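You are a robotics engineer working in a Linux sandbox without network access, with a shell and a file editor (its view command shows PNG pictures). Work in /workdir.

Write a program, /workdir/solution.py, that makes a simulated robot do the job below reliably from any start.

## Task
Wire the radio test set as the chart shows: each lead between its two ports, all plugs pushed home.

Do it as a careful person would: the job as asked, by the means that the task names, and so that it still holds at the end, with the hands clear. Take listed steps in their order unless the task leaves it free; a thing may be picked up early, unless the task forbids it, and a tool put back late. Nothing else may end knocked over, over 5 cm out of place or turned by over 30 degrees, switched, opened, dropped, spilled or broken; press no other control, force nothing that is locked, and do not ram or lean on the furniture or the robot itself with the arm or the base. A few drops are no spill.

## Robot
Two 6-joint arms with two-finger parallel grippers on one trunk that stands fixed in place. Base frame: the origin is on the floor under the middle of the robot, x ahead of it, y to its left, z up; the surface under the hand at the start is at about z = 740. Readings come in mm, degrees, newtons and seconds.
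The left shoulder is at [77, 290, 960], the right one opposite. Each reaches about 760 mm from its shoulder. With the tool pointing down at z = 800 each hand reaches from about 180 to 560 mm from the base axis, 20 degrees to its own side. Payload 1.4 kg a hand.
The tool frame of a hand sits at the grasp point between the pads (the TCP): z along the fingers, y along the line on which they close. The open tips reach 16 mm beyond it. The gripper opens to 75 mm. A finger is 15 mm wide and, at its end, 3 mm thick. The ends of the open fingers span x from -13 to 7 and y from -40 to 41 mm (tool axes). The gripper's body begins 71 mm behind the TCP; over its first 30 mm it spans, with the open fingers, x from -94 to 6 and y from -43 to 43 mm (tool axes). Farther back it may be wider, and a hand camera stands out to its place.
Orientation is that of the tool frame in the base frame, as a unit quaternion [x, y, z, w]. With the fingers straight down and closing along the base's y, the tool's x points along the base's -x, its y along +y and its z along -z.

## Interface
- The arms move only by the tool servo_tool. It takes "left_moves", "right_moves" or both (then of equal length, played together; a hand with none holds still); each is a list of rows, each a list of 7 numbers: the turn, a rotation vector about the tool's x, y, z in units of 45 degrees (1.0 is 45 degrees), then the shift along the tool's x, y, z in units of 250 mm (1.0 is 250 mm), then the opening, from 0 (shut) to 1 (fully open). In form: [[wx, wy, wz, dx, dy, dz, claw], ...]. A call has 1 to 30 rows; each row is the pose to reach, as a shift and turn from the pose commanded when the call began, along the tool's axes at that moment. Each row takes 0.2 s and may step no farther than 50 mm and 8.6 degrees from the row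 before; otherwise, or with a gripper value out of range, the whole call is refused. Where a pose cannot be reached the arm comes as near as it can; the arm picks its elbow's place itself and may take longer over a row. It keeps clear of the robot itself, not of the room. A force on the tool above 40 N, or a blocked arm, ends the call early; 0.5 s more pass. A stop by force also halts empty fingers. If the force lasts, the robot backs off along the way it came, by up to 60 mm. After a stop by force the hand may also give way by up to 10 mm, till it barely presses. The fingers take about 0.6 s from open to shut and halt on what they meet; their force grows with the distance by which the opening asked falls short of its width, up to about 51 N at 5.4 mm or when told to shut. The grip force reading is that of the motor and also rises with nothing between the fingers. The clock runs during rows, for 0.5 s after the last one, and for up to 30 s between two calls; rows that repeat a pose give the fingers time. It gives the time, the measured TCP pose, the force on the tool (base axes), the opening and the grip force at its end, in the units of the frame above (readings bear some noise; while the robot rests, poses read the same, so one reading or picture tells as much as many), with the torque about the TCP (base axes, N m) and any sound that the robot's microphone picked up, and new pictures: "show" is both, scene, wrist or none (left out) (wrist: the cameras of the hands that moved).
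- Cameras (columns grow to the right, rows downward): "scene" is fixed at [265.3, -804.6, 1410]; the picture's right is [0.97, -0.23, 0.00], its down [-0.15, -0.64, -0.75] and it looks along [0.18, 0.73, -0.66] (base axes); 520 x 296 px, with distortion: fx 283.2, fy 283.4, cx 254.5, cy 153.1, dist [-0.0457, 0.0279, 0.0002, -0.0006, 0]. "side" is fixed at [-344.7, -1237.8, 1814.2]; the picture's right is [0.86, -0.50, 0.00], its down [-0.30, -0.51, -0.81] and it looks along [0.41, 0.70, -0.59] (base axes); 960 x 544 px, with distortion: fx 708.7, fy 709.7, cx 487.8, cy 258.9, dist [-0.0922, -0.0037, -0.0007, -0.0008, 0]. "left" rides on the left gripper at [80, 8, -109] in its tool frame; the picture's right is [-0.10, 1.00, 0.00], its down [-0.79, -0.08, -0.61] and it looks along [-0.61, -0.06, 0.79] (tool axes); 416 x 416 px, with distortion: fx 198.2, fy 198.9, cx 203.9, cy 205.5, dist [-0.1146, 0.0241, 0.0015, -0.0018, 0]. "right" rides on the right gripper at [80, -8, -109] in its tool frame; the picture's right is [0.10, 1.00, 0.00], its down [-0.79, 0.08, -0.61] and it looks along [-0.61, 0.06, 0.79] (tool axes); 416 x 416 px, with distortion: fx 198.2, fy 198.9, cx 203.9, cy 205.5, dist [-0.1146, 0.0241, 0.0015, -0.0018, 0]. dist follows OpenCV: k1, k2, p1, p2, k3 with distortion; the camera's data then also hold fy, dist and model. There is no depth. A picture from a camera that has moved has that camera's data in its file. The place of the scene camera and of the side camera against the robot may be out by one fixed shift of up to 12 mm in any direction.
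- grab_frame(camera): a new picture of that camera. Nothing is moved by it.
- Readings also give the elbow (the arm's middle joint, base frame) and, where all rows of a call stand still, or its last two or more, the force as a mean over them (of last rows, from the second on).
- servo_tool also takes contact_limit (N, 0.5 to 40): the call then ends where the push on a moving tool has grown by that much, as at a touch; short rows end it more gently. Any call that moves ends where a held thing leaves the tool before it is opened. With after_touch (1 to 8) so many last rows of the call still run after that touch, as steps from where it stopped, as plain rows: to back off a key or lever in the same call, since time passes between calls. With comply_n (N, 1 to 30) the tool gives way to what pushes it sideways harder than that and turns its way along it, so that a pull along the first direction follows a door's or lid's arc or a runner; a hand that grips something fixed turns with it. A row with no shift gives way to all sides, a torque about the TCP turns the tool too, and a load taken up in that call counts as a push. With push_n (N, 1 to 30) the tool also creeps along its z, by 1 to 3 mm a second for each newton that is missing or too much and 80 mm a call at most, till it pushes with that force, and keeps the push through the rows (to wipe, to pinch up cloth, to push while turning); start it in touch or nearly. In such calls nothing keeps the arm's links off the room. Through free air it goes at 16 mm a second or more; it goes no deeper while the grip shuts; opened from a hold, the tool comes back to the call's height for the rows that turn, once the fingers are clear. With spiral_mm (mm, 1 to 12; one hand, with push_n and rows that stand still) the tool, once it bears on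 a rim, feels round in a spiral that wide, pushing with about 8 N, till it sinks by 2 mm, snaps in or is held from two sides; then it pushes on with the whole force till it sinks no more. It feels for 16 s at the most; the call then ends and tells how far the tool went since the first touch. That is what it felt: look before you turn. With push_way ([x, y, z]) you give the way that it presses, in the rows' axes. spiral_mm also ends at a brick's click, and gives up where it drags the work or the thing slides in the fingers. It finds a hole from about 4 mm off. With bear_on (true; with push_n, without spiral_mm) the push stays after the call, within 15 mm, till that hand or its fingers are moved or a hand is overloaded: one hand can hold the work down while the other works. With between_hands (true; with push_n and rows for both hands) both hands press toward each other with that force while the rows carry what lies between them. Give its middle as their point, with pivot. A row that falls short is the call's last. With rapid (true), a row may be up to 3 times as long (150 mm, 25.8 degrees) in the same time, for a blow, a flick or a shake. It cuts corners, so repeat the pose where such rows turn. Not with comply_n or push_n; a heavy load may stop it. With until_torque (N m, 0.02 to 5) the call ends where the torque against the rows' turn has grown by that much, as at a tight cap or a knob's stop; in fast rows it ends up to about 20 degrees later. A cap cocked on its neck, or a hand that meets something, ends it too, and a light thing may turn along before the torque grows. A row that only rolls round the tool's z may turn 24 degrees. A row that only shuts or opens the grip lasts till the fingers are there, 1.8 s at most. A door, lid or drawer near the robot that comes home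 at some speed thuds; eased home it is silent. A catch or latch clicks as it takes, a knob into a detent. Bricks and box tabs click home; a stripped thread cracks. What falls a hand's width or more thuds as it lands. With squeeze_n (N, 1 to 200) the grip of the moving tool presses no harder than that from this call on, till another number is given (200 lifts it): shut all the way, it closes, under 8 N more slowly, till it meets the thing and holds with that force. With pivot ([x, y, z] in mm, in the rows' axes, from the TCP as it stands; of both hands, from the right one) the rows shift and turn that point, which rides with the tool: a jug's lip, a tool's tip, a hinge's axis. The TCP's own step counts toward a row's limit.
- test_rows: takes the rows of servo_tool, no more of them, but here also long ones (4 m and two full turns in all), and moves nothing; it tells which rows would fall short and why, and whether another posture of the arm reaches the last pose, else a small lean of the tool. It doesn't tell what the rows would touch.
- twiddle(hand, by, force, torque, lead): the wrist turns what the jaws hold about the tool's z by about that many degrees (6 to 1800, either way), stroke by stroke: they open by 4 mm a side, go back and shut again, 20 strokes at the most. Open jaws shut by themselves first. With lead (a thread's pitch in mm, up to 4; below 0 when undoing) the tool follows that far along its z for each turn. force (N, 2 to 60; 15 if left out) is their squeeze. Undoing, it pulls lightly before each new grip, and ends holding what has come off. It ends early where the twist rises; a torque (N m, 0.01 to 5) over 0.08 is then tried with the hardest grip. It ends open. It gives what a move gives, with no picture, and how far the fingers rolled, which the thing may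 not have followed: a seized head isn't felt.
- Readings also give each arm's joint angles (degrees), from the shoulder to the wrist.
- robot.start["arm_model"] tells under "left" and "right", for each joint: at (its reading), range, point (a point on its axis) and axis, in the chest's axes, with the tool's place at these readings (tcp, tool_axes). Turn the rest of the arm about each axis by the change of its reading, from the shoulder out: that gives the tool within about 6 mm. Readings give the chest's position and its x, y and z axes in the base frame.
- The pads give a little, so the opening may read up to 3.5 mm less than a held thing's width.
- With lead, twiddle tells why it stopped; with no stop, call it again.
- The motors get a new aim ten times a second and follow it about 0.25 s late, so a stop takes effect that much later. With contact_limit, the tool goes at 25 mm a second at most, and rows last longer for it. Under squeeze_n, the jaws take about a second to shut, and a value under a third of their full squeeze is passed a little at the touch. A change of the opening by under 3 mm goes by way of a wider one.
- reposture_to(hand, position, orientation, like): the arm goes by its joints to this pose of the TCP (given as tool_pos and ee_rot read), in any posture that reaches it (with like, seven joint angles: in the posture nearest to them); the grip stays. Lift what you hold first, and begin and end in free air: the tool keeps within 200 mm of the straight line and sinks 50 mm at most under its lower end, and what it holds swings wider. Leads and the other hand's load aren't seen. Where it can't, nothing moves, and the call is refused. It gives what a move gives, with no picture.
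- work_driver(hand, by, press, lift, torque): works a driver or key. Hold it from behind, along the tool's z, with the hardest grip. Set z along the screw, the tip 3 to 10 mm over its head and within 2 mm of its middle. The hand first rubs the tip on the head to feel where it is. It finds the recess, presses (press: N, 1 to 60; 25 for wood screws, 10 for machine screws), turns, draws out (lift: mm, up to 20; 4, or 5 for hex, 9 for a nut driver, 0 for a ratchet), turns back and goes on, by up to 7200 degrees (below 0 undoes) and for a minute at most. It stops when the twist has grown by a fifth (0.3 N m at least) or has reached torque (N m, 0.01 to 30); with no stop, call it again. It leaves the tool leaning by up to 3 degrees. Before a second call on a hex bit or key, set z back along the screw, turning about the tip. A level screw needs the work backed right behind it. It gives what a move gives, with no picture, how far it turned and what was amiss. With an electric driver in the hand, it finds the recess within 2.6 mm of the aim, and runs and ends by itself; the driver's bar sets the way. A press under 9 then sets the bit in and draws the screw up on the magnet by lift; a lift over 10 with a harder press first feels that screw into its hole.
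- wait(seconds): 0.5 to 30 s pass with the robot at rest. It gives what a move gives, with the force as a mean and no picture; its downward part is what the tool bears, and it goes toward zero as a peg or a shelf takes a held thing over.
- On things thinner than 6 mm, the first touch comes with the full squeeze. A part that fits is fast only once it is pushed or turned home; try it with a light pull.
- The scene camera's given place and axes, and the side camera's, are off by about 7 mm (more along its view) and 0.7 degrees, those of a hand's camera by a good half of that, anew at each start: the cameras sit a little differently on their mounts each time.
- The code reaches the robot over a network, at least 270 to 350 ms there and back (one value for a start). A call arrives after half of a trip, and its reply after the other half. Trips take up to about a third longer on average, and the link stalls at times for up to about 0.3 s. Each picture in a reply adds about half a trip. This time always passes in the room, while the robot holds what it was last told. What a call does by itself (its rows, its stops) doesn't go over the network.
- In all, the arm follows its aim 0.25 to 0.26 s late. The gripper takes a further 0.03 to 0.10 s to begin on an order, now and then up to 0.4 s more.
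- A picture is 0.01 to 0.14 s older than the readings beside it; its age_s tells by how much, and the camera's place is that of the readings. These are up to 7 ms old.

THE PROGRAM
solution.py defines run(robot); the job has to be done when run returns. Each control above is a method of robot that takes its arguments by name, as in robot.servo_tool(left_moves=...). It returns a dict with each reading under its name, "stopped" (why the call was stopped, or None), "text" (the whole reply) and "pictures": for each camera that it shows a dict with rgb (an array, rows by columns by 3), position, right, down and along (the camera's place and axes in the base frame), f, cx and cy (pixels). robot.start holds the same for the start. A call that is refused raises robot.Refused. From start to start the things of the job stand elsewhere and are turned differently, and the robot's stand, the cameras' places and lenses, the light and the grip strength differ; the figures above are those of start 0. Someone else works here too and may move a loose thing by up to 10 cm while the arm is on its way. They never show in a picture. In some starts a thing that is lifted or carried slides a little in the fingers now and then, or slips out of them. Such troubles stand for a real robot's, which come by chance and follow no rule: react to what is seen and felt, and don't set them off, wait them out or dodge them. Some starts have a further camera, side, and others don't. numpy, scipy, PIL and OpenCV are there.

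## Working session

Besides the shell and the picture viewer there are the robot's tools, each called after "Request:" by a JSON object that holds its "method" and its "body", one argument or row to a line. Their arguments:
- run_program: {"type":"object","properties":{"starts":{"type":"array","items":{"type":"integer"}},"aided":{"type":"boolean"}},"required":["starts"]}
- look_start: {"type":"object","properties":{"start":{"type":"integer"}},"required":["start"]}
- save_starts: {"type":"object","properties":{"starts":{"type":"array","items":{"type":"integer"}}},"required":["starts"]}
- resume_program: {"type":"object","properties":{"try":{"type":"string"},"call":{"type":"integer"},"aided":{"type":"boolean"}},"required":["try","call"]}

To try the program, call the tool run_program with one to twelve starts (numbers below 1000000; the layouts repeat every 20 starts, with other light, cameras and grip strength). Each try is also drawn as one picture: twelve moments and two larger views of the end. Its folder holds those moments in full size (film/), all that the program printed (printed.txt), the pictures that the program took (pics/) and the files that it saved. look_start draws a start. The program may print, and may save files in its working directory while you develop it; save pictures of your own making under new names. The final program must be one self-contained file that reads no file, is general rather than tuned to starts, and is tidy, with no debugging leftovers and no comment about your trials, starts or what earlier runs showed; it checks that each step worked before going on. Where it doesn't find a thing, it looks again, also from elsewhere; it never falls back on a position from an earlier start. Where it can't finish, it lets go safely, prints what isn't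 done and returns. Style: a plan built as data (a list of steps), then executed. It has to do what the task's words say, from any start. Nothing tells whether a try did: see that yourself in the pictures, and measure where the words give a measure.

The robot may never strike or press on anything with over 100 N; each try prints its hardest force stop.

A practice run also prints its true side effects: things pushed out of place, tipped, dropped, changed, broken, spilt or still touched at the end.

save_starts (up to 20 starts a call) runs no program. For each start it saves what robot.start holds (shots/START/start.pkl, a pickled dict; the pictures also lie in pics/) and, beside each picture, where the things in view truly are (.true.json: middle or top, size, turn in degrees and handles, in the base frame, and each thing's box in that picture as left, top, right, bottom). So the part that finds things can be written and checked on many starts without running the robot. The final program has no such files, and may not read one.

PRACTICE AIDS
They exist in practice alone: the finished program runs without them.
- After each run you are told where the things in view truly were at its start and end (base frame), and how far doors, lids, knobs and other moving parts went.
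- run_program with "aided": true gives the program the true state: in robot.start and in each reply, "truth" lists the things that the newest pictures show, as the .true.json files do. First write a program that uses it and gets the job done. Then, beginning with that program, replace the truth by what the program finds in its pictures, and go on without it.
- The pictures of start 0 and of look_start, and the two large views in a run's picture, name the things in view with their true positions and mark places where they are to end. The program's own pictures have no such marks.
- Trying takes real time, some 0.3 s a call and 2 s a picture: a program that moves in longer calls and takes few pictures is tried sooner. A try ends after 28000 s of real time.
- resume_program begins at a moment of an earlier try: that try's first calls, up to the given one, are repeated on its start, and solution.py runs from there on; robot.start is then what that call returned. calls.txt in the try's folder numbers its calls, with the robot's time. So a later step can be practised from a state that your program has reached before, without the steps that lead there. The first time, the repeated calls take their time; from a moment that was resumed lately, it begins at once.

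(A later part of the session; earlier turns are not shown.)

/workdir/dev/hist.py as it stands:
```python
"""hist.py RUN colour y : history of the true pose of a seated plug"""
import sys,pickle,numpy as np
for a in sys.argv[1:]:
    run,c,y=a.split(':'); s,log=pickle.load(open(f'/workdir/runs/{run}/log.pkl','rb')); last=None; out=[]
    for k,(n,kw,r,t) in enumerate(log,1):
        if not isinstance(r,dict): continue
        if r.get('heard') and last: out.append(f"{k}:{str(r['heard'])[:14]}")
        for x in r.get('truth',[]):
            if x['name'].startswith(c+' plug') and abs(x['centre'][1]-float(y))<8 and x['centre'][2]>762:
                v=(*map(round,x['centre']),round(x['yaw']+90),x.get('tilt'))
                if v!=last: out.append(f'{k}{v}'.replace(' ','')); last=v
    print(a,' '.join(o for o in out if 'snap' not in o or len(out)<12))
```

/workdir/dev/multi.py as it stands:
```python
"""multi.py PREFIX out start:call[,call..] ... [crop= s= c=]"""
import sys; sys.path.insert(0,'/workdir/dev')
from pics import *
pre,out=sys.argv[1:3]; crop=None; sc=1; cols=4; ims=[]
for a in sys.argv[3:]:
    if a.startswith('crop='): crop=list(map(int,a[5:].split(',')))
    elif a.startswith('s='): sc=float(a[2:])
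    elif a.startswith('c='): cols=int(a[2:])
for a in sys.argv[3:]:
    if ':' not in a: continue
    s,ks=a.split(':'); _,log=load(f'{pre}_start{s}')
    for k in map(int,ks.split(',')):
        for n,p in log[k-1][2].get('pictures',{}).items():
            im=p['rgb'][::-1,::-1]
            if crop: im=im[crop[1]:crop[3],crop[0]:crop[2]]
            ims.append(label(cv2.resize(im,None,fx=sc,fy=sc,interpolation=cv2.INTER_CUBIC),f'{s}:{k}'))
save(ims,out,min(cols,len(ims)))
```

View /workdir/v/out.png

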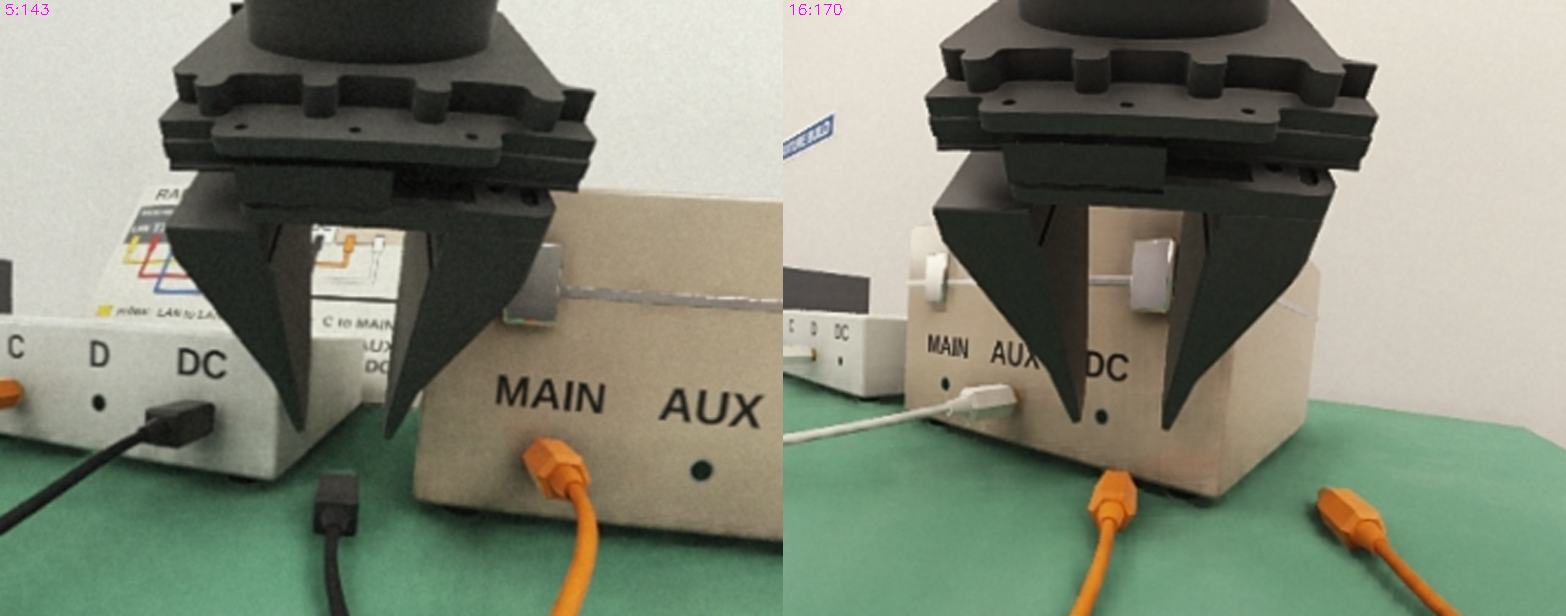

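```bash
cd /workdir && sed -n '/^69 /,/^76 /p' runs/020_start2/notes.txt | cut -c1-200; sed -n '/^281 /,/^360 /p' runs/020_start16/notes.txt | grep -v " seat \| down \| standoff" | cut -c1-200; python dev/hist.py 020_start16:white:-350 | cut -c1-200 | tail -30
```

```text
69 222s r locate 6 [0.81] [(398, -192, -93)] f[2. -0. -1.]
69 216s l grip left ('work', 0) 24 24 work 24 False f[-2. -2. -2.]
71 232s l hover 6 0.22 [0.1 2.2 -1.5 11.3 1.2 0.8] f[-3. 4. 1.]
73 242s r locate 6 [0.81] [(399, -193, -93)] f[-3. -1. 0.]
73 238s l grip left ('work', 35) 31 31 work 21 False f[-1. -2. -2.]
75 252s l hover 6 0.24 [-0.1 1.6 -1.9 12.4 1.2 0.9] f[-4. 4. 1.]
77 262s r locate 6 [0.81] [(399, -193, -92)] f[-3. -1. 0.]
77 258s l grip left ('work', 0) 19 59 work 19 False f[-3. -2. -2.]
79 274s l hover 6 0.21 [0.1 0.7 -1.5 5.8 1. -1.3] f[-3. 3. 0.]
81 284s r locate 6 [0.82] [(399, -193, -93)] f[-3. -1. -0.]
81 280s l grip left ('work', 35) 32 72 work 22 False f[-2. -2. -2.]
83 297s l hover 6 0.23 [-0.7 1.8 -1.7 7.6 0.4 0.8] f[-4. 4. 1.]
85 307s r locate 6 [0.81] [(399, -194, -93)] f[-3. -1. -0.]
85 307s r grip right ('body 0', 18, 0, 0) 51 93 work 24 (453, -104, 0) f[-3. -1. -0.]
86 315s r hover 8 0.63 [-0.4 0.7 -0.7 5.2 1.1 0.4] f[-2. -2. 0.]
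88 319s r down [0. 0.7 0.7] f[-2. -1. 1.] [('red', 401, -201, 747, 267, 90)]
89 321s r shut 14.2 f[-2. -1. 1.] [('red', 401, -201, 747, 267, 90)]
93 332s r locate 11 [0.39, 0.35, ('again', 0.0)] [] f[-4. -2. -0.] [('red', 456, -107, 818, -39, 80)]
94 335s r locate 12 [] [] f[-5. -4. -1.] [('red', 458, -29, 866, -40, 80)]
95 338s r locate 9 [0.35] [] f[3. 2. -0.] [('red', 336, -25, 862, -39, 79)]
96 341s r STOP f[-1. -1. -1.] stopped in row 9 (right hand): the held thing left the tool; the comma
99 349s l locate 6 [] [] f[-4. 2. -1.]
100 352s l locate 10 [] [] f[3. -1. 0.]
102 360s r locate 11 [] [] f[-4. -1. -1.]
103 363s r locate 10 [] [] f[3. 1. -0.]
105 370s l locate 3 [] [] f[-4. 0. -0.]
106 372s l locate 5 [] [] f[3. 1. 0.]
FAILED connect red ('switch', 'A')
== clear white ('chamber', 'AUX') ('black',)
108 379s r locate 12 [0.87, 0.84] [(459, -292, -1), (465, -173, 1)] f[-3. -0. 0.]
108 379s r grip right ('body 0', 18, 0, 0) 46 86 work 0 (441, -256, -1) f[-3. -0. 0.]
109 383s r hover 9 0.88 [-0.7 -0.1 0.9 1.3 -0.3 -0.3] f[2. -0. -1.]
112 389s r down [1. 0.2 -1.1] f[-3. -0. 1.] [('whi', 466, -294, 747, -1, 90)]
113 390s r shut 14.5 f[-3. -0. 1.] [('whi', 466, -293, 747, -2, 90)]
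== clear orange ('switch', 'C') ('black', 'white', 'blue')
117 399s r locate 9 [0.73, 0.68] [(359, -402, -18), (334, -483, -18)] f[-2. 1. -0.]
117 399s r grip right ('body 0', 18, 0, 0) 46 167 work 0 (323, -402, -18) f[-2. 1. -0.]
118 406s r hover 8 0.71 [-0.2 0.4 -0.5 1.9 1. 0.2] f[2. -1. -1.]
120 410s r down [1.5 -1.5 1.7] f[-0. -1. 2.] [('ora', 367, -405, 747, -17, 89)]
121 411s r down [1.8 1.1 0.5] f[-0. -0. 2.] [('ora', 367, -405, 747, -17, 89)]
122 412s r shut 14.5 f[-0. 0. 2.] [('ora', 368, -404, 747, -17, 89)]
== connect black ('switch', 'DC')
126 421s r locate 11 [0.86, 0.86] [(387, -339, 27), (426, -416, 28)] f[-3. 0. -0.]
126 421s r grip right ('work', 0) 0 0 work 0 False f[-3. 0. -0.]
127 425s r hover 8 0.89 [-0.5 -0.7 -1.3 -0.5 0.1 -0.2] f[1. 1. 1.]
129 429s r down [0.2 -0.7 0.6] f[0. 0. 2.]
130 431s r shut 14.2 f[1. 0. 1.]
131 434s r in hand 0.45 -1.7 f[-1. -0. 2.]
131 434s r standoff 8 [-14.2 -0.2 3.3] f[-1. -0. 2.]
135 441s r ready [-3.4 0.1 2.4] f[-1. -1. 1.]
136 444s r probe [3.6 -0.2 -0.3] f[-7. -0. 4.]
137 448s r push snap [-1.2 -0.1 0.3 -0. 0. -0.2] f[-8. 0. 8.]
== connect black ('chamber', 'DC')
140 455s r locate 10 [0.86] [(427, -414, 2)] f[-3. 2. -0.]
140 455s r grip right ('work', 0) 0 0 work 0 False f[-3. 2. -0.]
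141 459s r hover 13 0.93 [-0.5 -0.1 -0.3 0.1 0.1 0.5] f[0. 0. 2.]
143 463s r down [-3.2 1.3 -2. ] f[-2. 0. 4.]
144 464s r shut 14.5 f[-0. 0. 3.]
145 469s r in hand 0.35 -3.9 f[-2. 1. 2.]
145 469s r standoff 3 [-16.8 -2. 2.4] f[-2. 1. 2.]
146 471s r ready [-2.2 -0.2 4.9] f[-2. 2. 1.]
147 474s r probe [3. 0.1 -3.2] f[-6. 3. 3.]
148 478s r push snap [-2.4 -0.5 0.5 0.6 0.2 -0.3] f[-6. 1. 6.]
== connect white ('switch', 'D')
151 486s r locate 8 [0.85, 0.85] [(464, -174, 2), (439, -257, -1)] f[-4. -2. 0.]
151 486s r grip right ('work', 0) 0 0 work 0 False f[-4. -2. 0.]
152 490s r hover 8 0.87 [-1.1 0. 0.5 -0.9 -0.7 0.4] f[1. -0. 2.]
154 494s r down [-1.5 0.2 -0.6] f[-0. -1. 2.] [('whi', 472, -175, 747, 2, 90)]
155 495s r shut 14.5 f[-0. -1. 2.] [('whi', 472, -175, 747, 1, 90)]
156 499s r in hand 0.29 2.9 f[-1. 1. 2.] [('whi', 495, -254, 773, 0, 100), ('whi', 447, -259, 747, 14, 90)]
156 499s r standoff 7 [-12.8 3.9 4.8] f[-1. 1. 2.] [('whi', 495, -254, 773, 0, 100), ('whi', 447, -259, 747, 14, 90)]
159 504s r ready [-3.1 0.1 3.3] f[-2. 0. 1.] [('whi', 505, -258, 771, 0, 100), ('whi', 447, -259, 747, 17, 90)]
160 507s r probe [2. -0.3 -0.9] f[-9. -0. 6.] [('whi', 509, -258, 767, 0, 98), ('whi', 447, -260, 747, 18, 90)]
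161 511s r push snap [-1.8 -0.2 0.2 -0.3 -0.1 0.3] f[-9. 1. 8.] [('whi', 515, -258, 770, 0, 91)]
== connect white ('chamber', 'AUX')
164 518s r locate 8 [0.82] [(440, -261, 20)] f[-4. -0. 0.]
164 518s r grip right ('work', 0) 0 0 work 0 False f[-4. -0. 0.]
165 522s r hover 5 0.89 [-0.1 -0.3 -0. -0.8 0.2 1.2] f[0. 1. 1.]
167 526s r down [-1.5 0.5 -0.2] f[0. 1. 2.] [('whi', 448, -260, 747, 21, 90)]
168 528s r shut 14.5 f[0. 1. 2.] [('whi', 448, -259, 747, 21, 90)]
169 533s r in hand 0.45 -1.1 f[-2. 1. 2.] [('whi', 492, -502, 772, 0, 99)]
169 533s r standoff 2 [-15.1 -2.7 4. ] f[-2. 1. 2.] [('whi', 492, -502, 772, 0, 99)]
173 539s r ready [-3.5 -0.9 2.6] f[-2. 0. 2.] [('whi', 503, -500, 770, -1, 99)]
174 542s r probe [2.5 0.2 -0.8] f[-9. 3. 5.] [('whi', 509, -500, 768, -1, 97)]
175 547s r push snap [-1.4 -0.6 0.3 0.3 -0.1 -0.1] f[-6. 1. 5.] [('whi', 515, -500, 770, 0, 90)]
== connect blue ('switch', 'B')
179 556s l locate 2 [0.87, 0.87] [(459, 253, 17), (488, 287, 5)] f[-4. 1. -1.]
179 556s l grip left ('body 0', 33, 0, 0) 51 88 work 0 (441, 253, 17) f[-4. 1. -1.]
180 564s l hover 3 0.81 [-0.1 0. -0.5 -0.6 1. 0.3] f[0. 0. 1.]
182 567s l down [-2. 0.6 0.4] f[-2. 1. 4.] [('blu', 468, 254, 747, 17, 90)]
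183 569s l shut 14.5 f[-2. 0. 4.] [('blu', 469, 254, 747, 17, 90)]
187 577s l locate 3 [0.86, 0.83] [(447, 253, 19), (488, 287, 4)] f[-3. 0. 0.]
187 577s l grip left ('body -7', 18, 0, 0) 53 112 work 0 (429, 235, 19) f[-3. 0. 0.]
188 583s l hover 3 0.84 [-0.1 -0.1 -0.5 -0.1 1.1 -0.2] f[3. -0. -1.]
191 589s l down [2. -1.7 -0.9] f[-3. 1. 1.] [('blu', 455, 254, 747, 19, 90)]
192 590s l shut 14.5 f[-3. 1. 1.] [('blu', 456, 252, 747, 17, 90)]
196 599s l locate 2 [0.87, 0.84] [(423, 233, 17), (488, 287, 4)] f[-4. 0. 0.]
196 553s r grip right ('work', 0) 0 0 work 0 False f[0. 1. -2.]
198 609s r hover 3 0.86 [-0.8 0.4 -0.3 1. 0.5 0. ] f[-2. -6. 1.]
200 613s r down [-0.7 -0.7 -1.1] f[-3. -6. 1.] [('blu', 432, 234, 747, 18, 90)]
201 615s r shut 14.5 f[-2. -4. 1.] [('blu', 432, 234, 747, 16, 90)]
202 621s r in hand 0.45 -1.3 f[-1. -0. 2.] [('blu', 493, -153, 773, 0, 101)]
202 621s r standoff 6 [-14.9 1.2 3.7] f[-1. -0. 2.] [('blu', 493, -153, 773, 0, 101)]
205 626s r ready [-2.8 0.4 2.6] f[-2. 0. 1.] [('blu', 505, -154, 771, 0, 101)]
206 629s r probe [1.5 -0.5 -2.1] f[-9. -1. 6.] [('blu', 509, -154, 767, 0, 99)]
207 634s r push snap [-2.3 -0.1 0.4 -0.1 0.2 0.2] f[-9. -1. 8.] [('blu', 515, -154, 770, 0, 91)]
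== connect blue ('analyser', 'RX')
211 644s l locate 3 [0.61, ('again', 0.0)] [(425, 128, 71)] f[-5. 1. -0.]
212 648s l locate 4 [0.82] [(425, 127, 71)] f[-0. -0. 1.]
212 648s l grip left ('body 7', 18, 0, 0) 199 623 work 369 (443, 73, 0) f[-0. -0. 1.]
213 654s l hover 3 0.54 [-0.7 -0.3 -0.7 -2.2 1. -0.4] f[-3. 2. 0.]
217 661s l down [-0. 2.1 1.1] f[-2. 2. 1.] [('blu', 429, 131, 747, 70, 90)]
218 663s l shut 14.5 f[-3. 2. 2.] [('blu', 427, 132, 747, 72, 89)]
222 678s l locate 6 [0.79] [(424, 83, 61)] f[-4. 2. -0.]
222 678s l grip left ('cable 5', 33, 0, 0) 220 277 work 592 (460, 29, 61) f[-4. 2. -0.]
223 685s l hover 4 0.0 [0. 0. 0. 0. 0. 0.] f[-1. 3. 1.]
227 691s l down [0.8 1.7 -0.8] f[-2. 3. 1.]
228 693s l shut 0.0 f[-1. 2. 1.]
232 703s l locate 8 [0.34, ('again', 0.0)] [] f[1. -1. -1.]
234 712s r locate 10 [0.78, 0.67] [(422, 45, 62)] f[-4. -3. -1.]
235 715s r locate 6 [0.69] [(422, 46, 64)] f[-4. -4. -0.]
235 715s r grip right ('cable 4', 18, 0, 0) 111 218 work 539 (422, -62, 0) f[-4. -4. -0.]
236 722s r hover 3 0.6 [-0.4 0.2 -0.5 -0.3 0.3 -1.6] f[2. 3. -1.]
238 726s r down [-3.6 -0.3 -3.1] f[-1. -0. 2.]
239 727s r down [-3.4 -0.6 -3. ] f[-1. -1. 4.]
240 729s r shut 2.0 f[-1. -0. 2.]
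244 739s r locate 8 [0.72] [(413, -20, 36)] f[-4. -2. -0.]
244 739s r grip right ('body -7', 48, 0, 0) 84 184 work 234 (431, -74, 36) f[-4. -2. -0.]
245 745s r hover 4 0.7 [-0.9 0.1 -1.1 0.7 0.7 -0.3] f[0. -0. 2.]
247 749s r down [-1.9 0.3 -1.1] f[-0. -0. 2.] [('blu', 421, -17, 747, 36, 90)]
248 750s r shut 14.5 f[-0. -0. 2.] [('blu', 421, -16, 747, 34, 90)]
252 760s r locate 8 [0.91] [(431, -70, 30)] f[-3. -2. 0.]
252 708s l grip left ('work', 0) 0 0 work 0 False f[-2. -2. -1.]
254 770s l hover 9 0.72 [-0.1 -0.2 -1. 0. 0.3 0.3] f[-2. 6. 0.]
259 778s l down [0.2 -3.2 2.1] f[0. -0. 1.] [('blu', 439, -68, 747, 31, 90)]
260 780s l down [0.2 -3.2 1.9] f[-0. 0. 1.] [('blu', 439, -68, 747, 31, 90)]
261 781s l down [-0. -1.9 0.1] f[1. -1. 1.] [('blu', 439, -68, 747, 31, 90)]
262 783s l shut 14.5 f[0. -3. 2.] [('blu', 440, -70, 747, 30, 91)]
263 787s l in hand 0.49 -0.9 f[-2. 1. 1.] [('blu', 489, 84, 770, -1, 99)]
263 787s l standoff 2 [-19.7 -1.5 2.6] f[-2. 1. 1.] [('blu', 489, 84, 770, -1, 99)]
264 790s l ready [-2.5 -0.6 4.7] f[-2. 1. 2.] [('blu', 506, 85, 772, -1, 100)]
265 793s l probe [1.7 -0.2 -0.1] f[-9. 2. 5.] [('blu', 509, 85, 767, -1, 98)]
266 797s l push snap [-2.1 -0. 0.2 0.1 -0.1 -0.4] f[-6. 2. 4.] [('blu', 515, 85, 770, -1, 90)]
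== connect orange ('switch', 'C')
270 807s r locate 5 [0.67, 0.53, ('again', 0.0)] [(332, -484, -16), (390, -397, -5)] f[0. -1. 1.]
271 810s r locate 7 [0.6, 0.58] [(390, -397, -5), (333, -484, -16)] f[-3. 1. 0.]
271 810s r grip right ('cable 0', 33, 0, 0) 91 144 work 235 (372, -289, -5) f[-3. 1. 0.]
272 818s r hover 8 0.53 [-0.1 -0.1 -0.5 2.1 0.3 -0.7] f[2. -0. -1.]
275 824s r down [1.4 -0.5 1. ] f[-0. 1. 1.]
276 825s r shut 0.2 f[-0. 0. 2.]
280 836s r locate 6 [0.75, 0.68] [(369, -269, 25), (335, -480, -39)] f[-3. 1. -0.]
280 836s r grip right ('work', 0) 0 0 work 0 False f[-3. 1. -0.]
281 840s r hover 5 0.59 [-0. -0.4 -1.4 -0.4 1.3 0.5] f[-0. 1. 1.]
284 845s r down [-0.6 1.2 -1.6] f[-0. 1. 2.] [('ora', 377, -267, 747, 25, 90)]
285 847s r shut 14.5 f[-1. 0. 3.] [('ora', 377, -265, 747, 26, 90)]
286 850s r in hand 0.4 -3.1 f[-2. -0. 2.] [('ora', 495, -202, 771, 2, 99)]
286 850s r standoff 5 [-12.8 5. 3.5] f[-2. -0. 2.] [('ora', 495, -202, 771, 2, 99)]
287 853s r ready [-3.5 -0.6 3.4] f[-2. 0. 2.] [('ora', 504, -207, 771, 0, 100)]
288 856s r probe [2.4 -0.6 -0.8] f[-11. -1. 7.] [('ora', 510, -206, 767, 0, 98)]
289 860s r push snap [-1.7 0.6 0.2 -0.3 0.1 0.1] f[-9. -1. 8.] [('ora', 515, -206, 770, 0, 90)]
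== connect orange ('chamber', 'MAIN')
292 868s r locate 5 [0.62] [(340, -461, -89)] f[-2. 2. 0.]
292 868s r grip right ('work', 0) 3 3 work 3 False f[-2. 2. 0.]
293 873s r hover 3 0.49 [-0.3 1.5 -2.5 -1.8 1.7 -1.1] f[-3. -0. 1.]
295 877s r down [0.7 2.3 1.4] f[-1. 1. 2.] [('ora', 342, -468, 747, -89, 90)]
296 878s r down [0.9 1.5 -0.3] f[-2. 1. 1.] [('ora', 342, -468, 747, -89, 90)]
297 880s r shut 14.5 f[-2. 0. 1.] [('ora', 342, -468, 747, -89, 90)]
298 886s r in hand 0.61 -3.6 f[-2. 0. 2.] [('ora', 491, -451, 770, -2, 98)]
298 886s r standoff 1 [-14.8 -6.8 2.2] f[-2. 0. 2.] [('ora', 491, -451, 770, -2, 98)]
299 888s r ready [-3.9 0.7 3.5] f[-2. 1. 1.] [('ora', 502, -444, 771, 0, 99)]
300 892s r probe [2.7 0.3 -0.3] f[-8. 1. 5.] [('ora', 509, -445, 768, 0, 97)]
301 896s r push snap [-0. -0.5 0.2 0.2 0.2 -0.2] f[-6. 0. 5.] [('ora', 515, -445, 770, -1, 89)]
== inspect
304 903s r seat orange ('chamber', 'MAIN') 0.73 [0.2 -1.6] f[-5. 3. -1.]
304 903s r seat white ('chamber', 'AUX') 0.78 [0.2 -0.1] f[-5. 3. -1.]
304 903s r seat black ('chamber', 'DC') 0.82 [-0.5 -0.9] f[-5. 3. -1.]
305 907s r seat orange ('switch', 'C') 0.8 [-0.1 -0.4] f[-1. -0. 1.]
305 907s r seat white ('switch', 'D') 0.62 [0.3 2.2] f[-1. -0. 1.]
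305 907s r seat black ('switch', 'DC') 0.86 [-0.2 -0.5] f[-1. -0. 1.]
306 910s r seat yellow ('switch', 'LAN') 0.67 [-0.1 -0.7] f[-4. -2. -0.]
306 910s r seat blue ('switch', 'B') 0.86 [0.5 -0.7] f[-4. -2. -0.]
308 920s l seat yellow ('analyser', 'LAN') 0.62 [-0.3 0.9] f[-5. 2. -1.]
308 920s l seat red ('analyser', 'TX') 0.78 [0.8 3.9] f[-5. 2. -1.]
308 920s l seat blue ('analyser', 'RX') 0.79 [-0.1 -0.2] f[-5. 2. -1.]
FAILED inspect
== connect red ('switch', 'A')
310 929s r locate 8 [] [] f[-4. -3. -1.]
311 932s r locate 5 [] [] f[3. 2. -0.]
313 941s l locate 5 [] [] f[-4. 2. -0.]
314 944s l locate 7 [] [] f[3. -1. -0.]
316 951s r locate 7 [] [] f[-4. -2. -0.]
317 954s r locate 5 [] [] f[2. 1. -0.]
319 962s l locate 3 [] [] f[-4. 0. -0.]
320 964s l locate 5 [] [] f[3. 1. 0.]
FAILED connect red ('switch', 'A')
== inspect
322 970s r seat orange ('chamber', 'MAIN') 0.71 [0.1 -1. ] f[-5. 2. -1.]
322 970s r seat white ('chamber', 'AUX') 0.78 [0.4 -0.3] f[-5. 2. -1.]
322 970s r seat black ('chamber', 'DC') 0.82 [-0.3 -0.5] f[-5. 2. -1.]
323 974s r seat orange ('switch', 'C') 0.81 [-1.4 -1.3] f[-2. -0. 1.]
323 974s r seat white ('switch', 'D') 0.62 [0.2 2.3] f[-2. -0. 1.]
323 974s r seat black ('switch', 'DC') 0.8 [-0.3 -0.2] f[-2. -0. 1.]
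324 978s r seat yellow ('switch', 'LAN') 0.67 [-0.3 -0.8] f[-4. -2. -0.]
324 978s r seat blue ('switch', 'B') 0.87 [0.4 -0.5] f[-4. -2. -0.]
326 986s l seat yellow ('analyser', 'LAN') 0.64 [-0.4 0.9] f[-5. 2. -1.]
326 986s l seat red ('analyser', 'TX') 0.77 [0.6 3.3] f[-5. 2. -1.]
326 986s l seat blue ('analyser', 'RX') 0.8 [-0. 0.] f[-5. 2. -1.]
FAILED inspect
== connect red ('switch', 'A')
328 996s r locate 8 [] [] f[-4. -3. -1.]
329 998s r locate 5 [] [] f[3. 2. 0.]
331 1008s l locate 5 [] [] f[-5. 2. -0.]
332 1010s l locate 7 [] [] f[3. -1. 0.]
334 1019s r locate 7 [] [] f[-4. -1. -0.]
335 1022s r locate 5 [] [] f[3. 0. 0.]
337 1029s l locate 3 [] [] f[-4. 0. -1.]
338 1031s l locate 5 [] [] f[3. 0. 0.]
FAILED connect red ('switch', 'A')
== inspect
340 1037s r seat orange ('chamber', 'MAIN') 0.7 [-0.2 -1.3] f[-5. 2. -1.]
340 1037s r seat white ('chamber', 'AUX') 0.77 [0.2 -0.1] f[-5. 2. -1.]
340 1037s r seat black ('chamber', 'DC') 0.82 [-0.4 -0.9] f[-5. 2. -1.]
341 1041s r seat orange ('switch', 'C') 0.81 [0.3 -0.9] f[-3. -1. 0.]
341 1041s r seat white ('switch', 'D') 0.7 [0.2 2.5] f[-3. -1. 0.]
341 1041s r seat black ('switch', 'DC') 0.85 [-0.2 -1. ] f[-3. -1. 0.]
342 1045s r seat yellow ('switch', 'LAN') 0.68 [0.2 -1.1] f[-4. -2. -0.]
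342 1045s r seat blue ('switch', 'B') 0.85 [0.4 -0.1] f[-4. -2. -0.]
344 1054s l seat yellow ('analyser', 'LAN') 0.62 [-0.4 1.6] f[-5. 2. -1.]
344 1054s l seat red ('analyser', 'TX') 0.79 [1.1 3.1] f[-5. 2. -1.]
344 1054s l seat blue ('analyser', 'RX') 0.8 [0.1 -0.4] f[-5. 2. -1.]
FAILED inspect
== connect red ('switch', 'A')
346 1063s r locate 8 [] [] f[-5. -4. -1.]
347 1066s r locate 5 [] [] f[3. 2. -0.]
349 1075s l locate 5 [] [] f[-4. 2. -0.]
350 1078s l locate 7 [] [] f[3. -1. 0.]
352 1086s r locate 6 [] [] f[-4. -2. -0.]
353 1088s r locate 5 [] [] f[2. 1. -0.]
355 1096s l locate 3 [] [] f[-4. 1. -0.]
356 1098s l locate 5 [] [] f[3. 0. -0.]
FAILED connect red ('switch', 'A')
== inspect
358 1104s r seat orange ('chamber', 'MAIN') 0.72 [0.3 -1. ] f[-5. 2. -1.]
358 1104s r seat white ('chamber', 'AUX') 0.77 [0.1 -0. ] f[-5. 2. -1.]
358 1104s r seat black ('chamber', 'DC') 0.85 [-0.5 -1.1] f[-5. 2. -1.]
359 1108s r seat orange ('switch', 'C') 0.78 [-0.4 -0.7] f[-2. -0. 1.]
359 1108s r seat white ('switch', 'D') 0.64 [0.2 2.2] f[-2. -0. 1.]
359 1108s r seat black ('switch', 'DC') 0.85 [-0.2 -0.5] f[-2. -0. 1.]
360 1111s r seat yellow ('switch', 'LAN') 0.66 [-0.3 -1.3] f[-4. -3. 0.]
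360 1111s r seat blue ('switch', 'B') 0.85 [0.5 -0.1] f[-4. -3. 0.]
362 1120s l seat yellow ('analyser', 'LAN') 0.63 [-0.4 0.9] f[-5. 2. -1.]
362 1120s l seat red ('analyser', 'TX') 0.79 [0.9 3.9] f[-5. 2. -1.]
362 1120s l seat blue ('analyser', 'RX') 0.8 [0.1 -0.4] f[-5. 2. -1.]
FAILED inspect
== connect red ('switch', 'A')
364 1130s r locate 8 [] [] f[-4. -3. -1.]
365 1133s r locate 5 [] [] f[3. 2. 0.]
367 1142s l locate 5 [] [] f[-4. 2. -1.]
368 1144s l locate 7 [] [] f[3. -1. -0.]
370 1152s r locate 6 [] [] f[-4. -1. -0.]
371 1155s r locate 5 [] [] f[2. 0. 0.]
373 1162s l locate 3 [] [] f[-4. 0. 0.]
374 1165s l locate 5 [] [] f[3. 0. -0.]
FAILED connect red ('switch', 'A')
== inspect
376 1171s r seat orange ('chamber', 'MAIN') 0.7 [0.1 -0.9] f[-5. 2. -1.]
376 1171s r seat white ('chamber', 'AUX') 0.76 [0.2 -0.4] f[-5. 2. -1.]
376 1171s r seat black ('chamber', 'DC') 0.8 [-0.6 -0.4] f[-5. 2. -1.]
377 1175s r seat orange ('switch', 'C') 0.79 [-0.5 -1. ] f[-3. -0. 1.]
377 1175s r seat white ('switch', 'D') 0.66 [0.2 2.4] f[-3. -0. 1.]
377 1175s r seat black ('switch', 'DC') 0.83 [-0.3 -0.6] f[-3. -0. 1.]
378 1178s r seat yellow ('switch', 'LAN') 0.71 [0.2 -0.8] f[-4. -2. -0.]
378 1178s r seat blue ('switch', 'B') 0.86 [0.5 -0.5] f[-4. -2. -0.]
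380 1187s l seat yellow ('analyser', 'LAN') 0.64 [-0.5 1.5] f[-5. 2. -1.]
380 1187s l seat red ('analyser', 'TX') 0.8 [0.6 3.3] f[-5. 2. -1.]
380 1187s l seat blue ('analyser', 'RX') 0.79 [-0. -0.4] f[-5. 2. -1.]
FAILED inspect
== connect red ('switch', 'A')
382 1196s r locate 8 [] [] f[-4. -3. -1.]
383 1199s r locate 5 [] [] f[3. 2. 0.]
385 1208s l locate 5 [] [] f[-4. 2. -0.]
386 1211s l locate 7 [] [] f[3. -1. 0.]
388 1219s r locate 6 [] [] f[-4. -1. -0.]
389 1222s r locate 5 [] [] f[3. 1. -0.]
391 1229s l locate 3 [] [] f[-4. 0. -0.]
392 1232s l locate 5 [] [] f[2. 0. 0.]
FAILED connect red ('switch', 'A')
== inspect
394 1238s r seat orange ('chamber', 'MAIN') 0.73 [0.2 -0.7] f[-5. 2. -1.]
394 1238s r seat white ('chamber', 'AUX') 0.76 [0.1 -0.1] f[-5. 2. -1.]
394 1238s r seat black ('chamber', 'DC') 0.8 [-0.4 -0.6] f[-5. 2. -1.]
395 1241s r seat orange ('switch', 'C') 0.78 [-0.1 -0.5] f[0. -0. 1.]
395 1241s r seat white ('switch', 'D') 0.65 [0.2 2.4] f[0. -0. 1.]
395 1241s r seat black ('switch', 'DC') 0.8 [-0.2 -0.3] f[0. -0. 1.]
396 1245s r seat yellow ('switch', 'LAN') 0.68 [-0.2 -1.1] f[-4. -3. -0.]
396 1245s r seat blue ('switch', 'B') 0.86 [0.5 -0.7] f[-4. -3. -0.]
398 1254s l seat yellow ('analyser', 'LAN') 0.64 [-0.5 1.5] f[-5. 2. -1.]
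398 1254s l seat red ('analyser', 'TX') 0.78 [0.8 3.2] f[-5. 2. -1.]
398 1254s l seat blue ('analyser', 'RX') 0.8 [-0.1 0. ] f[-5. 2. -1.]
FAILED inspect
== connect red ('switch', 'A')
400 1263s r locate 8 [] [] f[-4. -3. -1.]
401 1266s r locate 5 [] [] f[3. 2. 0.]
403 1275s l locate 5 [] [] f[-4. 2. -0.]
404 1278s l locate 7 [] [] f[3. -1. -0.]
406 1285s r locate 6 [] [] f[-4. -2. -1.]
407 1288s r locate 6 [] [] f[3. 1. 0.]
409 1295s l locate 3 [] [] f[-4. 0. -0.]
410 1298s l locate 5 [] [] f[3. 1. 0.]
FAILED connect red ('switch', 'A')
== inspect
412 1304s r seat orange ('chamber', 'MAIN') 0.7 [0.3 -0.8] f[-5. 2. -1.]
412 1304s r seat white ('chamber', 'AUX') 0.77 [0.2 -0. ] f[-5. 2. -1.]
412 1304s r seat black ('chamber', 'DC') 0.83 [-0.5 -1.1] f[-5. 2. -1.]
413 1308s r seat orange ('switch', 'C') 0.78 [-0.2 -0.7] f[-2. -0. 0.]
413 1308s r seat white ('switch', 'D') 0.65 [0.3 2.4] f[-2. -0. 0.]
413 1308s r seat black ('switch', 'DC') 0.82 [-0.2 -0.6] f[-2. -0. 0.]
414 1311s r seat yellow ('switch', 'LAN') 0.67 [-0.1 -1.1] f[-4. -2. -0.]
414 1311s r seat blue ('switch', 'B') 0.86 [0.4 -0.5] f[-4. -2. -0.]
416 1320s l seat yellow ('analyser', 'LAN') 0.63 [-0.4 0.4] f[-5. 2. -1.]
416 1320s l seat red ('analyser', 'TX') 0.79 [0.8 3.6] f[-5. 2. -1.]
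416 1320s l seat blue ('analyser', 'RX') 0.8 [0. 0.5] f[-5. 2. -1.]
FAILED inspect
== release left
== release right
== park left
== park right
281 802s r locate 4 [0.62, 0.6, ('again', 0.0)] [(472, -374, -86)] f[-6. 1. -1.]
282 805s r locate 5 [0.62, 0.61] [(472, -375, -86)] f[4. -1. 0.]
282 805s r grip right ('cable 0', 33, 0, 0) 467 535 work 103 (436, -429, 43) f[4. -1. 0.]
283 812s r hover 3 0.42 [0.1 0.3 -0.1 -0.2 0.7 1.5] f[-3. -1. 1.]
292 831s r locate 5 [0.6] [(472, -376, -88)] f[-4. 1. -1.]
FAILED connect orange ('switch', 'C')
== inspect
302 865s r PRESS white ('chamber', 'AUX') 14.3 [1. -0.1 0.8] f[-0. -0. 2.] [('whi', 514, -350, 768, 0, 96)]
303 869s r push [-0.8 0.2 0.9 0.1 0.6 -0. ] f[-9. 0. 7.] [('whi', 515, -350, 769, 0, 96)]
FAILED inspect
== connect orange ('switch', 'C')
306 876s r locate 5 [0.6] [(472, -376, -88)] f[-5. 1. -0.]
306 876s r grip right ('cable 2', 18, 0, 0) 107 161 work 89 (454, -430, 42) f[-5. 1. -0.]
307 884s r hover 2 0.0 [0. 0. 0. 0. 0. 0.] f[-1. -0. 1.]
311 892s r shut 2.4 f[-1. 0. 2.]
315 906s r locate 2 [0.76, ('again', 0.0)] [(505, -376, -14)] f[-4. 1. 0.]
316 908s r locate 6 [0.58] [(505, -377, -15)] f[-5. 1. -1.]
316 908s r grip right ('cable 1', 33, 0, 0) 127 396 work 124 (469, -323, -15) f[-5. 1. -1.]
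317 916s r hover 0 0.58 [1.5 -0.5 1.5 -1.3 -0.1 -0.3] f[3. -1. -1.]
323 926s r shut 2.4 f[-1. 0. 2.] [('ora', 497, -378, 748, -14, 90)]
327 936s r locate 7 [0.45] [(475, -331, -18)] f[-4. 1. -1.]
327 936s r grip right ('work', 0) 5 5 work 5 False f[-4. 1. -1.]
328 940s r hover 0 0.65 [0.4 -0.2 0.7 -10.9 -1.1 1.4] f[0. -1. 2.] [('ora', 467, -332, 748, -18, 90)]
332 947s r shut 12.8 f[0. -0. 2.] [('ora', 467, -332, 748, -17, 90)]
333 953s r in hand 0.46 -0.6 f[-2. -2. 2.] [('ora', 489, -59, 772, -5, 98)]
336 958s r ready [-2.2 -0.6 3. ] f[-3. -2. 2.] [('ora', 503, -56, 771, -4, 98)]
337 961s r probe [3. 0.1 -1.3] f[-7. -4. 4.] [('ora', 508, -56, 767, -3, 98)]
338 965s r push snap [0.4 -0.7 0.2 -0.7 0.1 0.4] f[-5. -2. 6.] [('ora', 515, -56, 770, 1, 90)]
== inspect
351 1004s r PRESS white ('chamber', 'AUX') 14.3 [0.5 0.5 -1.2] f[-1. -1. 2.] [('whi', 512, -350, 769, -1, 92)]
352 1008s r push [-0.6 0.6 -0.7 0. 0.7 -0.1] f[-6. -1. 7.] [('whi', 515, -350, 770, -1, 91)]
353 1012s r push [-0.4 1.2 -0. -0. 0.7 0.3] f[-3. -0. 2.] [('whi', 515, -350, 770, 0, 91)]
FAILED inspect
== connect white ('switch', 'D')
356 1019s r locate 9 [0.81, 0.59] [(516, -137, -27), (535, -368, -1)] f[-4. -1. -0.]
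357 1022s r locate 3 [0.82] [(515, -137, -29), (535, -368, -1)] f[-5. -2. 0.]
357 1022s r grip right ('cable 0', 18, 0, 0) 86 383 work 4 (425, -65, -29) f[-5. -2. 0.]
358 1029s r hover 4 0.83 [-0.2 0.1 0.4 -3.6 -0.6 0.3] f[4. 2. -1.]
020_start16:white:-350 20(497,-354,773,-1,99) 21(506,-351,772,0,100) 22(506,-349,770,0,100) 24(506,-349,769,0,100) 25(511,-350,767,-1,99) 26(515,-350,769,-1,93) 27(515,-350,769,-1,92) 35(515,-350,770,
```

```bash
cd /workdir && python dev/multi.py 020 out 2:70,71,72 16:282,283,291,292,293,294,306,307,308,314,315,316,317 c=4 s=1
```

```text
(no output)
```

View /workdir/v/out.png

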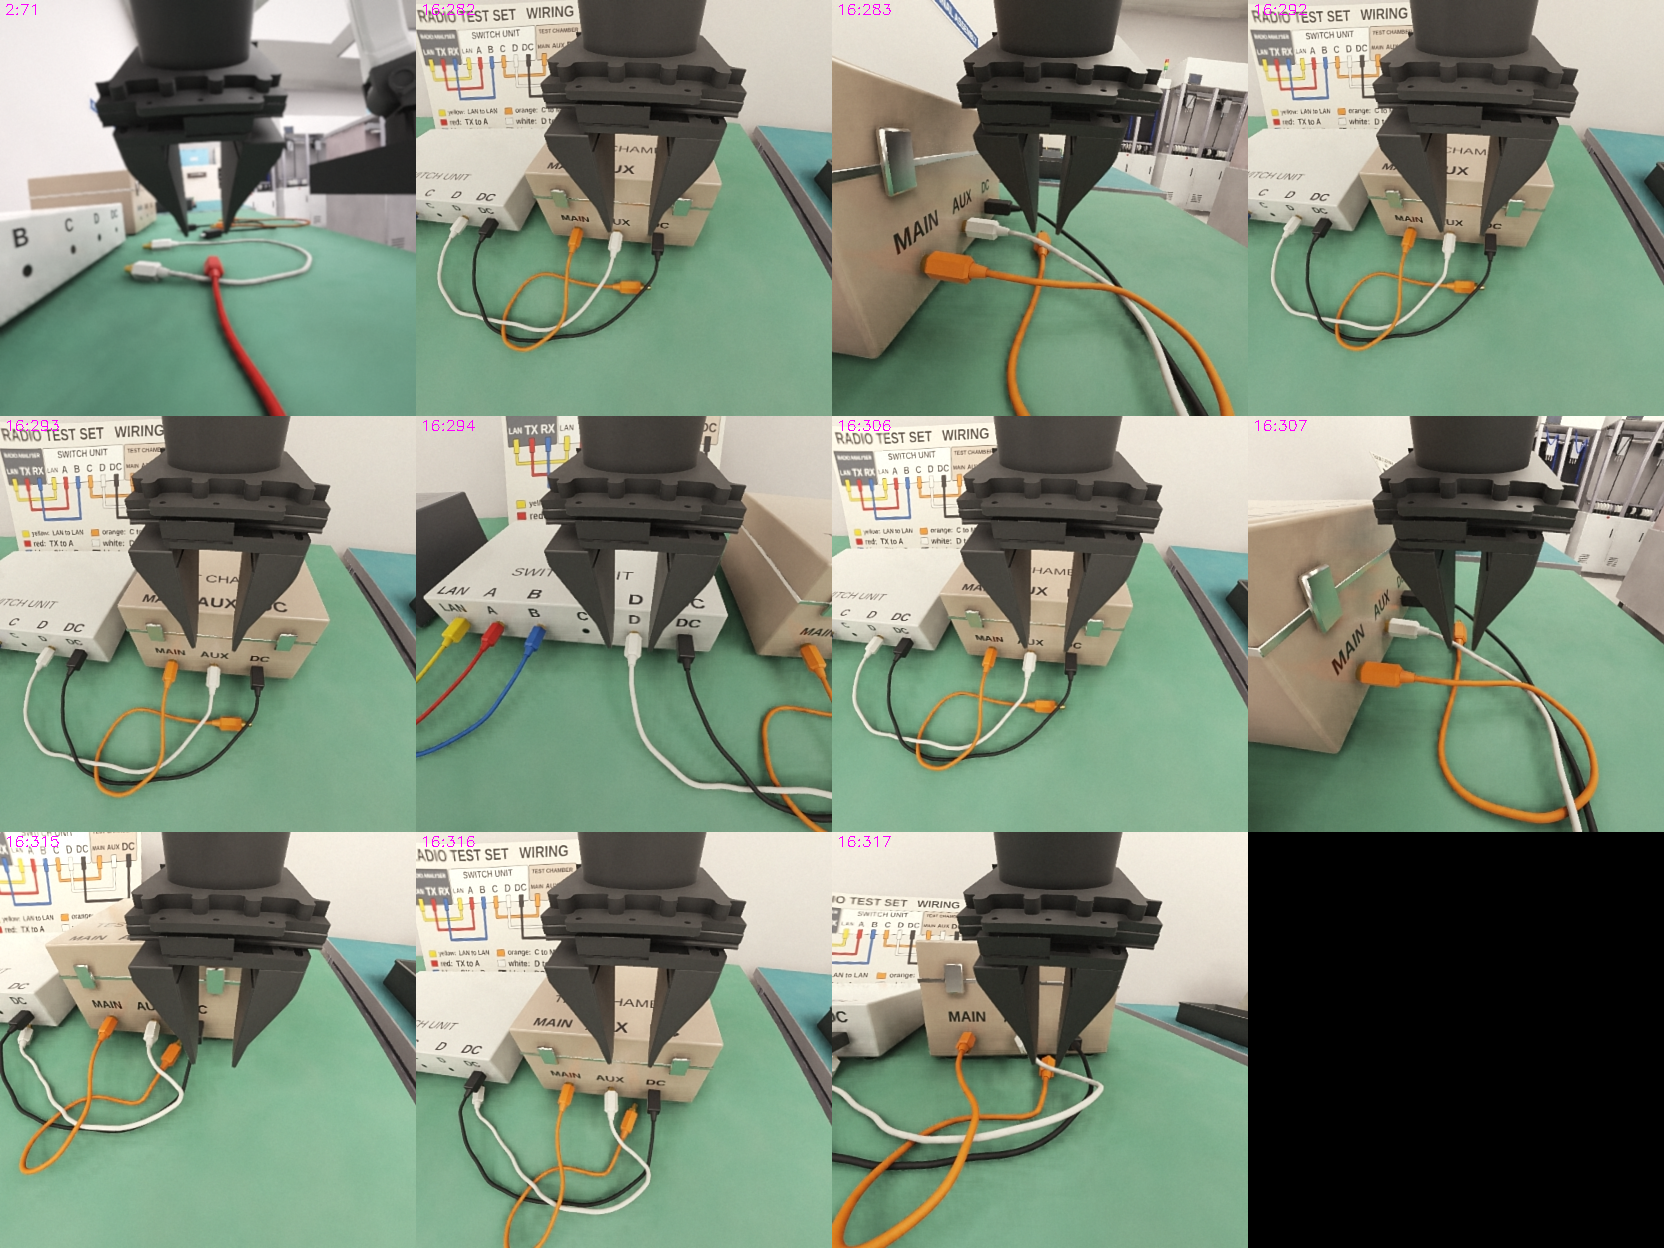

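```bash
cd /workdir && cat > dev/n.py <<'EOF'
"""n.py RUN a b [word ...]: notes of the calls a..b, without those words"""
import sys
run,a,b=sys.argv[1],int(sys.argv[2]),int(sys.argv[3])
for l in open(f'/workdir/runs/{run}/notes.txt'):
    w=l.split()
    if w[0].isdigit() and a<=int(w[0])<=b and not any(x in w[:5] for x in sys.argv[4:]): print(l.rstrip()[:170])
EOF
python dev/n.py 020_start17 120 172 down in standoff; echo; python dev/n.py 020_start17 203 240 down in standoff; echo;  python dev/n.py 020_start19 295 332 down in standoff; python dev/multi.py 020 out 17:126,133,208,214 19:300,305,166,173 c=4 s=1
```

```text
120 362s l locate 6 [0.87] [(323, 165, 85)] f[-2. 2. 0.]
120 356s r grip right ('work', 0) 0 0 work 0 False f[-2. 2. -1.]
122 372s r hover 3 0.77 [-0.6 -0.8 -1.2 -3.6 0.2 -2.8] f[-2. -2. 1.]
125 378s r shut 14.6 f[-1. -2. 2.] [('blu', 319, 169, 747, 83, 91)]
130 390s r ready [-4.5 -3. 2.1] f[-2. -3. 1.] [('blu', 452, 132, 771, 1, 100)]
131 393s r probe [1. -4.7 -2.1] f[-5. -5. 2.] [('blu', 456, 131, 767, 1, 99)]
132 398s r push [-8.4 0.8 -0.5 -0.9 0.8 1. ] f[-4. -3. 2.] [('blu', 456, 132, 769, 2, 90)]
133 401s r push [-8.8 1.8 -2.5 -0.5 1.3 1.2] f[1. 3. -0.] [('blu', 456, 132, 766, 2, 90)]
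137 409s r ready [-5.2 0.6 4.4] f[1. 2. -2.] [('blu', 450, 136, 773, 0, 102)]
138 413s r probe [1. 5.8 7.2] f[-7. -6. 2.] [('blu', 456, 141, 777, 2, 101)]
139 417s r push [-8.9 0.3 0.3 -1.4 1. 1.1] f[-3. -3. 1.] [('blu', 456, 142, 780, 2, 90)]
140 421s r push [-9.3 1.4 0.5 -1.3 1.4 1.1] f[1. 4. -1.] [('blu', 456, 143, 779, 1, 90)]
144 429s r ready [-2.8 -0.2 0. ] f[2. 4. -2.] [('blu', 452, 135, 770, 1, 100)]
145 432s r probe [1.2 3.9 0.8] f[-6. -6. 1.] [('blu', 456, 139, 772, 3, 99)]
146 436s r push [-8.7 0.4 -0.3 -1.3 1.3 1.2] f[-4. -3. 1.] [('blu', 456, 140, 774, 2, 90)]
147 440s r push [-8.6 1.2 -0.8 -0.8 1.3 1.3] f[-0. 2. 0.] [('blu', 456, 141, 772, 2, 90)]
152 449s r ready [-3.7 -5.7 3.2] f[0. 1. -1.] [('blu', 452, 129, 773, 0, 102)]
153 452s r probe [0.9 -0.8 4.5] f[-7. -5. 2.] [('blu', 456, 135, 776, 2, 101)]
154 456s r push [-9.1 0.3 0.4 -1.2 1.2 1.3] f[-5. -4. 1.] [('blu', 456, 135, 779, 2, 90)]
155 460s r push [-9. 1.2 0.2 -1.1 1.3 1.3] f[0. 4. -0.] [('blu', 456, 136, 777, 2, 90)]
158 466s r ready [-4.4 -1.7 0.9] f[1. 3. -1.] [('blu', 451, 133, 771, 1, 100)]
159 470s r probe [1. 3. 0.3] f[-6. -5. 1.] [('blu', 456, 138, 772, 2, 99)]
160 474s r push [-8.7 0.5 -0.5 -1.2 0.9 1.1] f[-4. -2. 1.] [('blu', 456, 139, 774, 1, 91)]
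161 478s r push [-9.4 1.7 0.9 -0.9 1.4 1.5] f[1. 3. -0.] [('blu', 456, 140, 773, 2, 90)]
166 487s r ready [-4.6 0. 6.2] f[1. 3. -2.] [('blu', 451, 135, 776, 1, 101)]
167 490s r probe [1.5 7. 6.5] f[-6. -4. 2.] [('blu', 456, 143, 778, 2, 100)]
168 495s r push [-8.4 0.9 -0.2 -1. 1.4 1.2] f[-4. -4. 1.] [('blu', 456, 144, 780, 2, 90)]
169 498s r push [-8.2 1. 0.7 -0.7 1.1 1.3] f[0. 2. -1.] [('blu', 456, 144, 779, 2, 91)]

203 598s r locate 7 [0.7] [(394, 45, -4)] f[-5. -4. -0.]
203 524s l grip left ('work', 0) 0 0 work 0 False f[-1. -2. -2.]
205 608s l hover 11 0.54 [2.6 -0.1 -0.9 0.7 1.6 -0.8] f[-1. 2. 1.]
209 615s l shut 14.6 f[-2. 0. 2.] [('yel', 398, 39, 747, -6, 90)]
211 622s l ready [-3.7 -0.5 3.9] f[-1. -1. 2.] [('yel', 449, 243, 772, -1, 95)]
212 625s l probe [2.6 -0.7 -3.3] f[-6. -1. 3.] [('yel', 455, 243, 765, -1, 94)]
213 630s l push [-10.8 0.5 -7.8 0.8 2.4 -0.4] f[-5. 0. 1.] [('yel', 455, 244, 758, -1, 89)]
216 636s l ready [-3.2 -0.3 6.4] f[-1. 0. -2.] [('yel', 451, 244, 775, 0, 94)]
217 640s l probe [0.3 -2.2 -4.5] f[-4. -0. 2.] [('yel', 455, 242, 765, -1, 91)]
218 644s l push [-13. 0.6 -9.2 0.3 2.9 -0.6] f[-3. 0. 3.] [('yel', 455, 243, 756, -1, 88)]
223 654s l ready [-3.7 3.6 4.6] f[-0. -1. -2.] [('yel', 451, 249, 773, 0, 93)]
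224 657s l probe [0.1 4.4 -4.1] f[-5. -0. 2.] [('yel', 455, 250, 765, 0, 91)]
225 661s l push [-13.2 0.8 -10.1 0.1 2.8 -0.3] f[-5. -0. 3.] [('yel', 455, 250, 755, 0, 88)]
230 671s l ready [-4.8 -1.2 4.7] f[0. 0. -2.] [('yel', 450, 243, 773, 1, 93)]
231 675s l probe [0.2 -2.5 -3.2] f[-4. -0. 2.] [('yel', 455, 242, 766, 0, 91)]
232 679s l push [-13.1 0.7 -8.8 0.4 2.2 -0.6] f[-5. -0. 2.] [('yel', 455, 243, 757, -1, 89)]
237 689s l ready [-2.7 1.1 3.3] f[1. -1. 2.] [('yel', 453, 247, 771, 0, 95)]
238 692s l probe [-0. 0.9 -5.6] f[-5. -1. 2.] [('yel', 455, 247, 763, 0, 94)]
240 697s l ready [-4.6 0.3 6.9] f[0. 1. -2.] [('yel', 450, 245, 775, 0, 95)]

295 809s r locate 6 [0.68, 0.65] [(474, -564, 8), (486, -649, 9)] f[-3. 3. -0.]
295 809s r grip right ('work', 0) 0 0 work 0 False f[-3. 3. -0.]
296 813s r hover 6 0.65 [-0.3 -0.2 0.8 -1. -0.6 0.2] f[0. 0. 2.]
300 820s r shut 14.4 f[0. 1. 2.] [('ora', 485, -563, 747, 7, 91)]
304 831s r ready [-3.3 -0.7 2.4] f[-2. -0. 2.] [('ora', 504, -208, 773, -4, 109)]
305 834s r probe [1.6 -0.2 -5.9] f[-5. 1. 2.] [('ora', 508, -206, 764, -3, 107)]
308 840s r ready [-3.8 0.3 6.2] f[-1. -0. -2.] [('ora', 504, -206, 777, -3, 108)]
309 844s r probe [-0.3 0. -6.1] f[-4. -1. 1.] [('ora', 507, -206, 765, -3, 104)]
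312 850s r ready [-3.7 2.2 6.2] f[0. -1. -2.] [('ora', 503, -204, 777, -3, 106)]
313 853s r probe [-0.6 3.1 -6.4] f[-6. -0. 2.] [('ora', 506, -203, 766, -3, 103)]
317 861s r ready [-5.7 -2. 4.3] f[0. 0. -3.] [('ora', 500, -209, 775, -3, 106)]
318 865s r probe [1.7 0.4 -7.1] f[-4. 0. 2.] [('ora', 508, -207, 765, -2, 104)]
321 871s r ready [-5.3 0.3 3.2] f[0. -1. -2.] [('ora', 502, -206, 774, -4, 105)]
322 875s r probe [1.1 -0. -6.4] f[-5. -1. 2.] [('ora', 508, -206, 766, -3, 102)]
327 885s r ready [-4. -0.1 7.6] f[-0. -0. -2.] [('ora', 504, -207, 778, -4, 107)]
328 888s r probe [0.2 -0.1 -6.1] f[-5. -0. 2.] [('ora', 508, -206, 766, -3, 103)]
```

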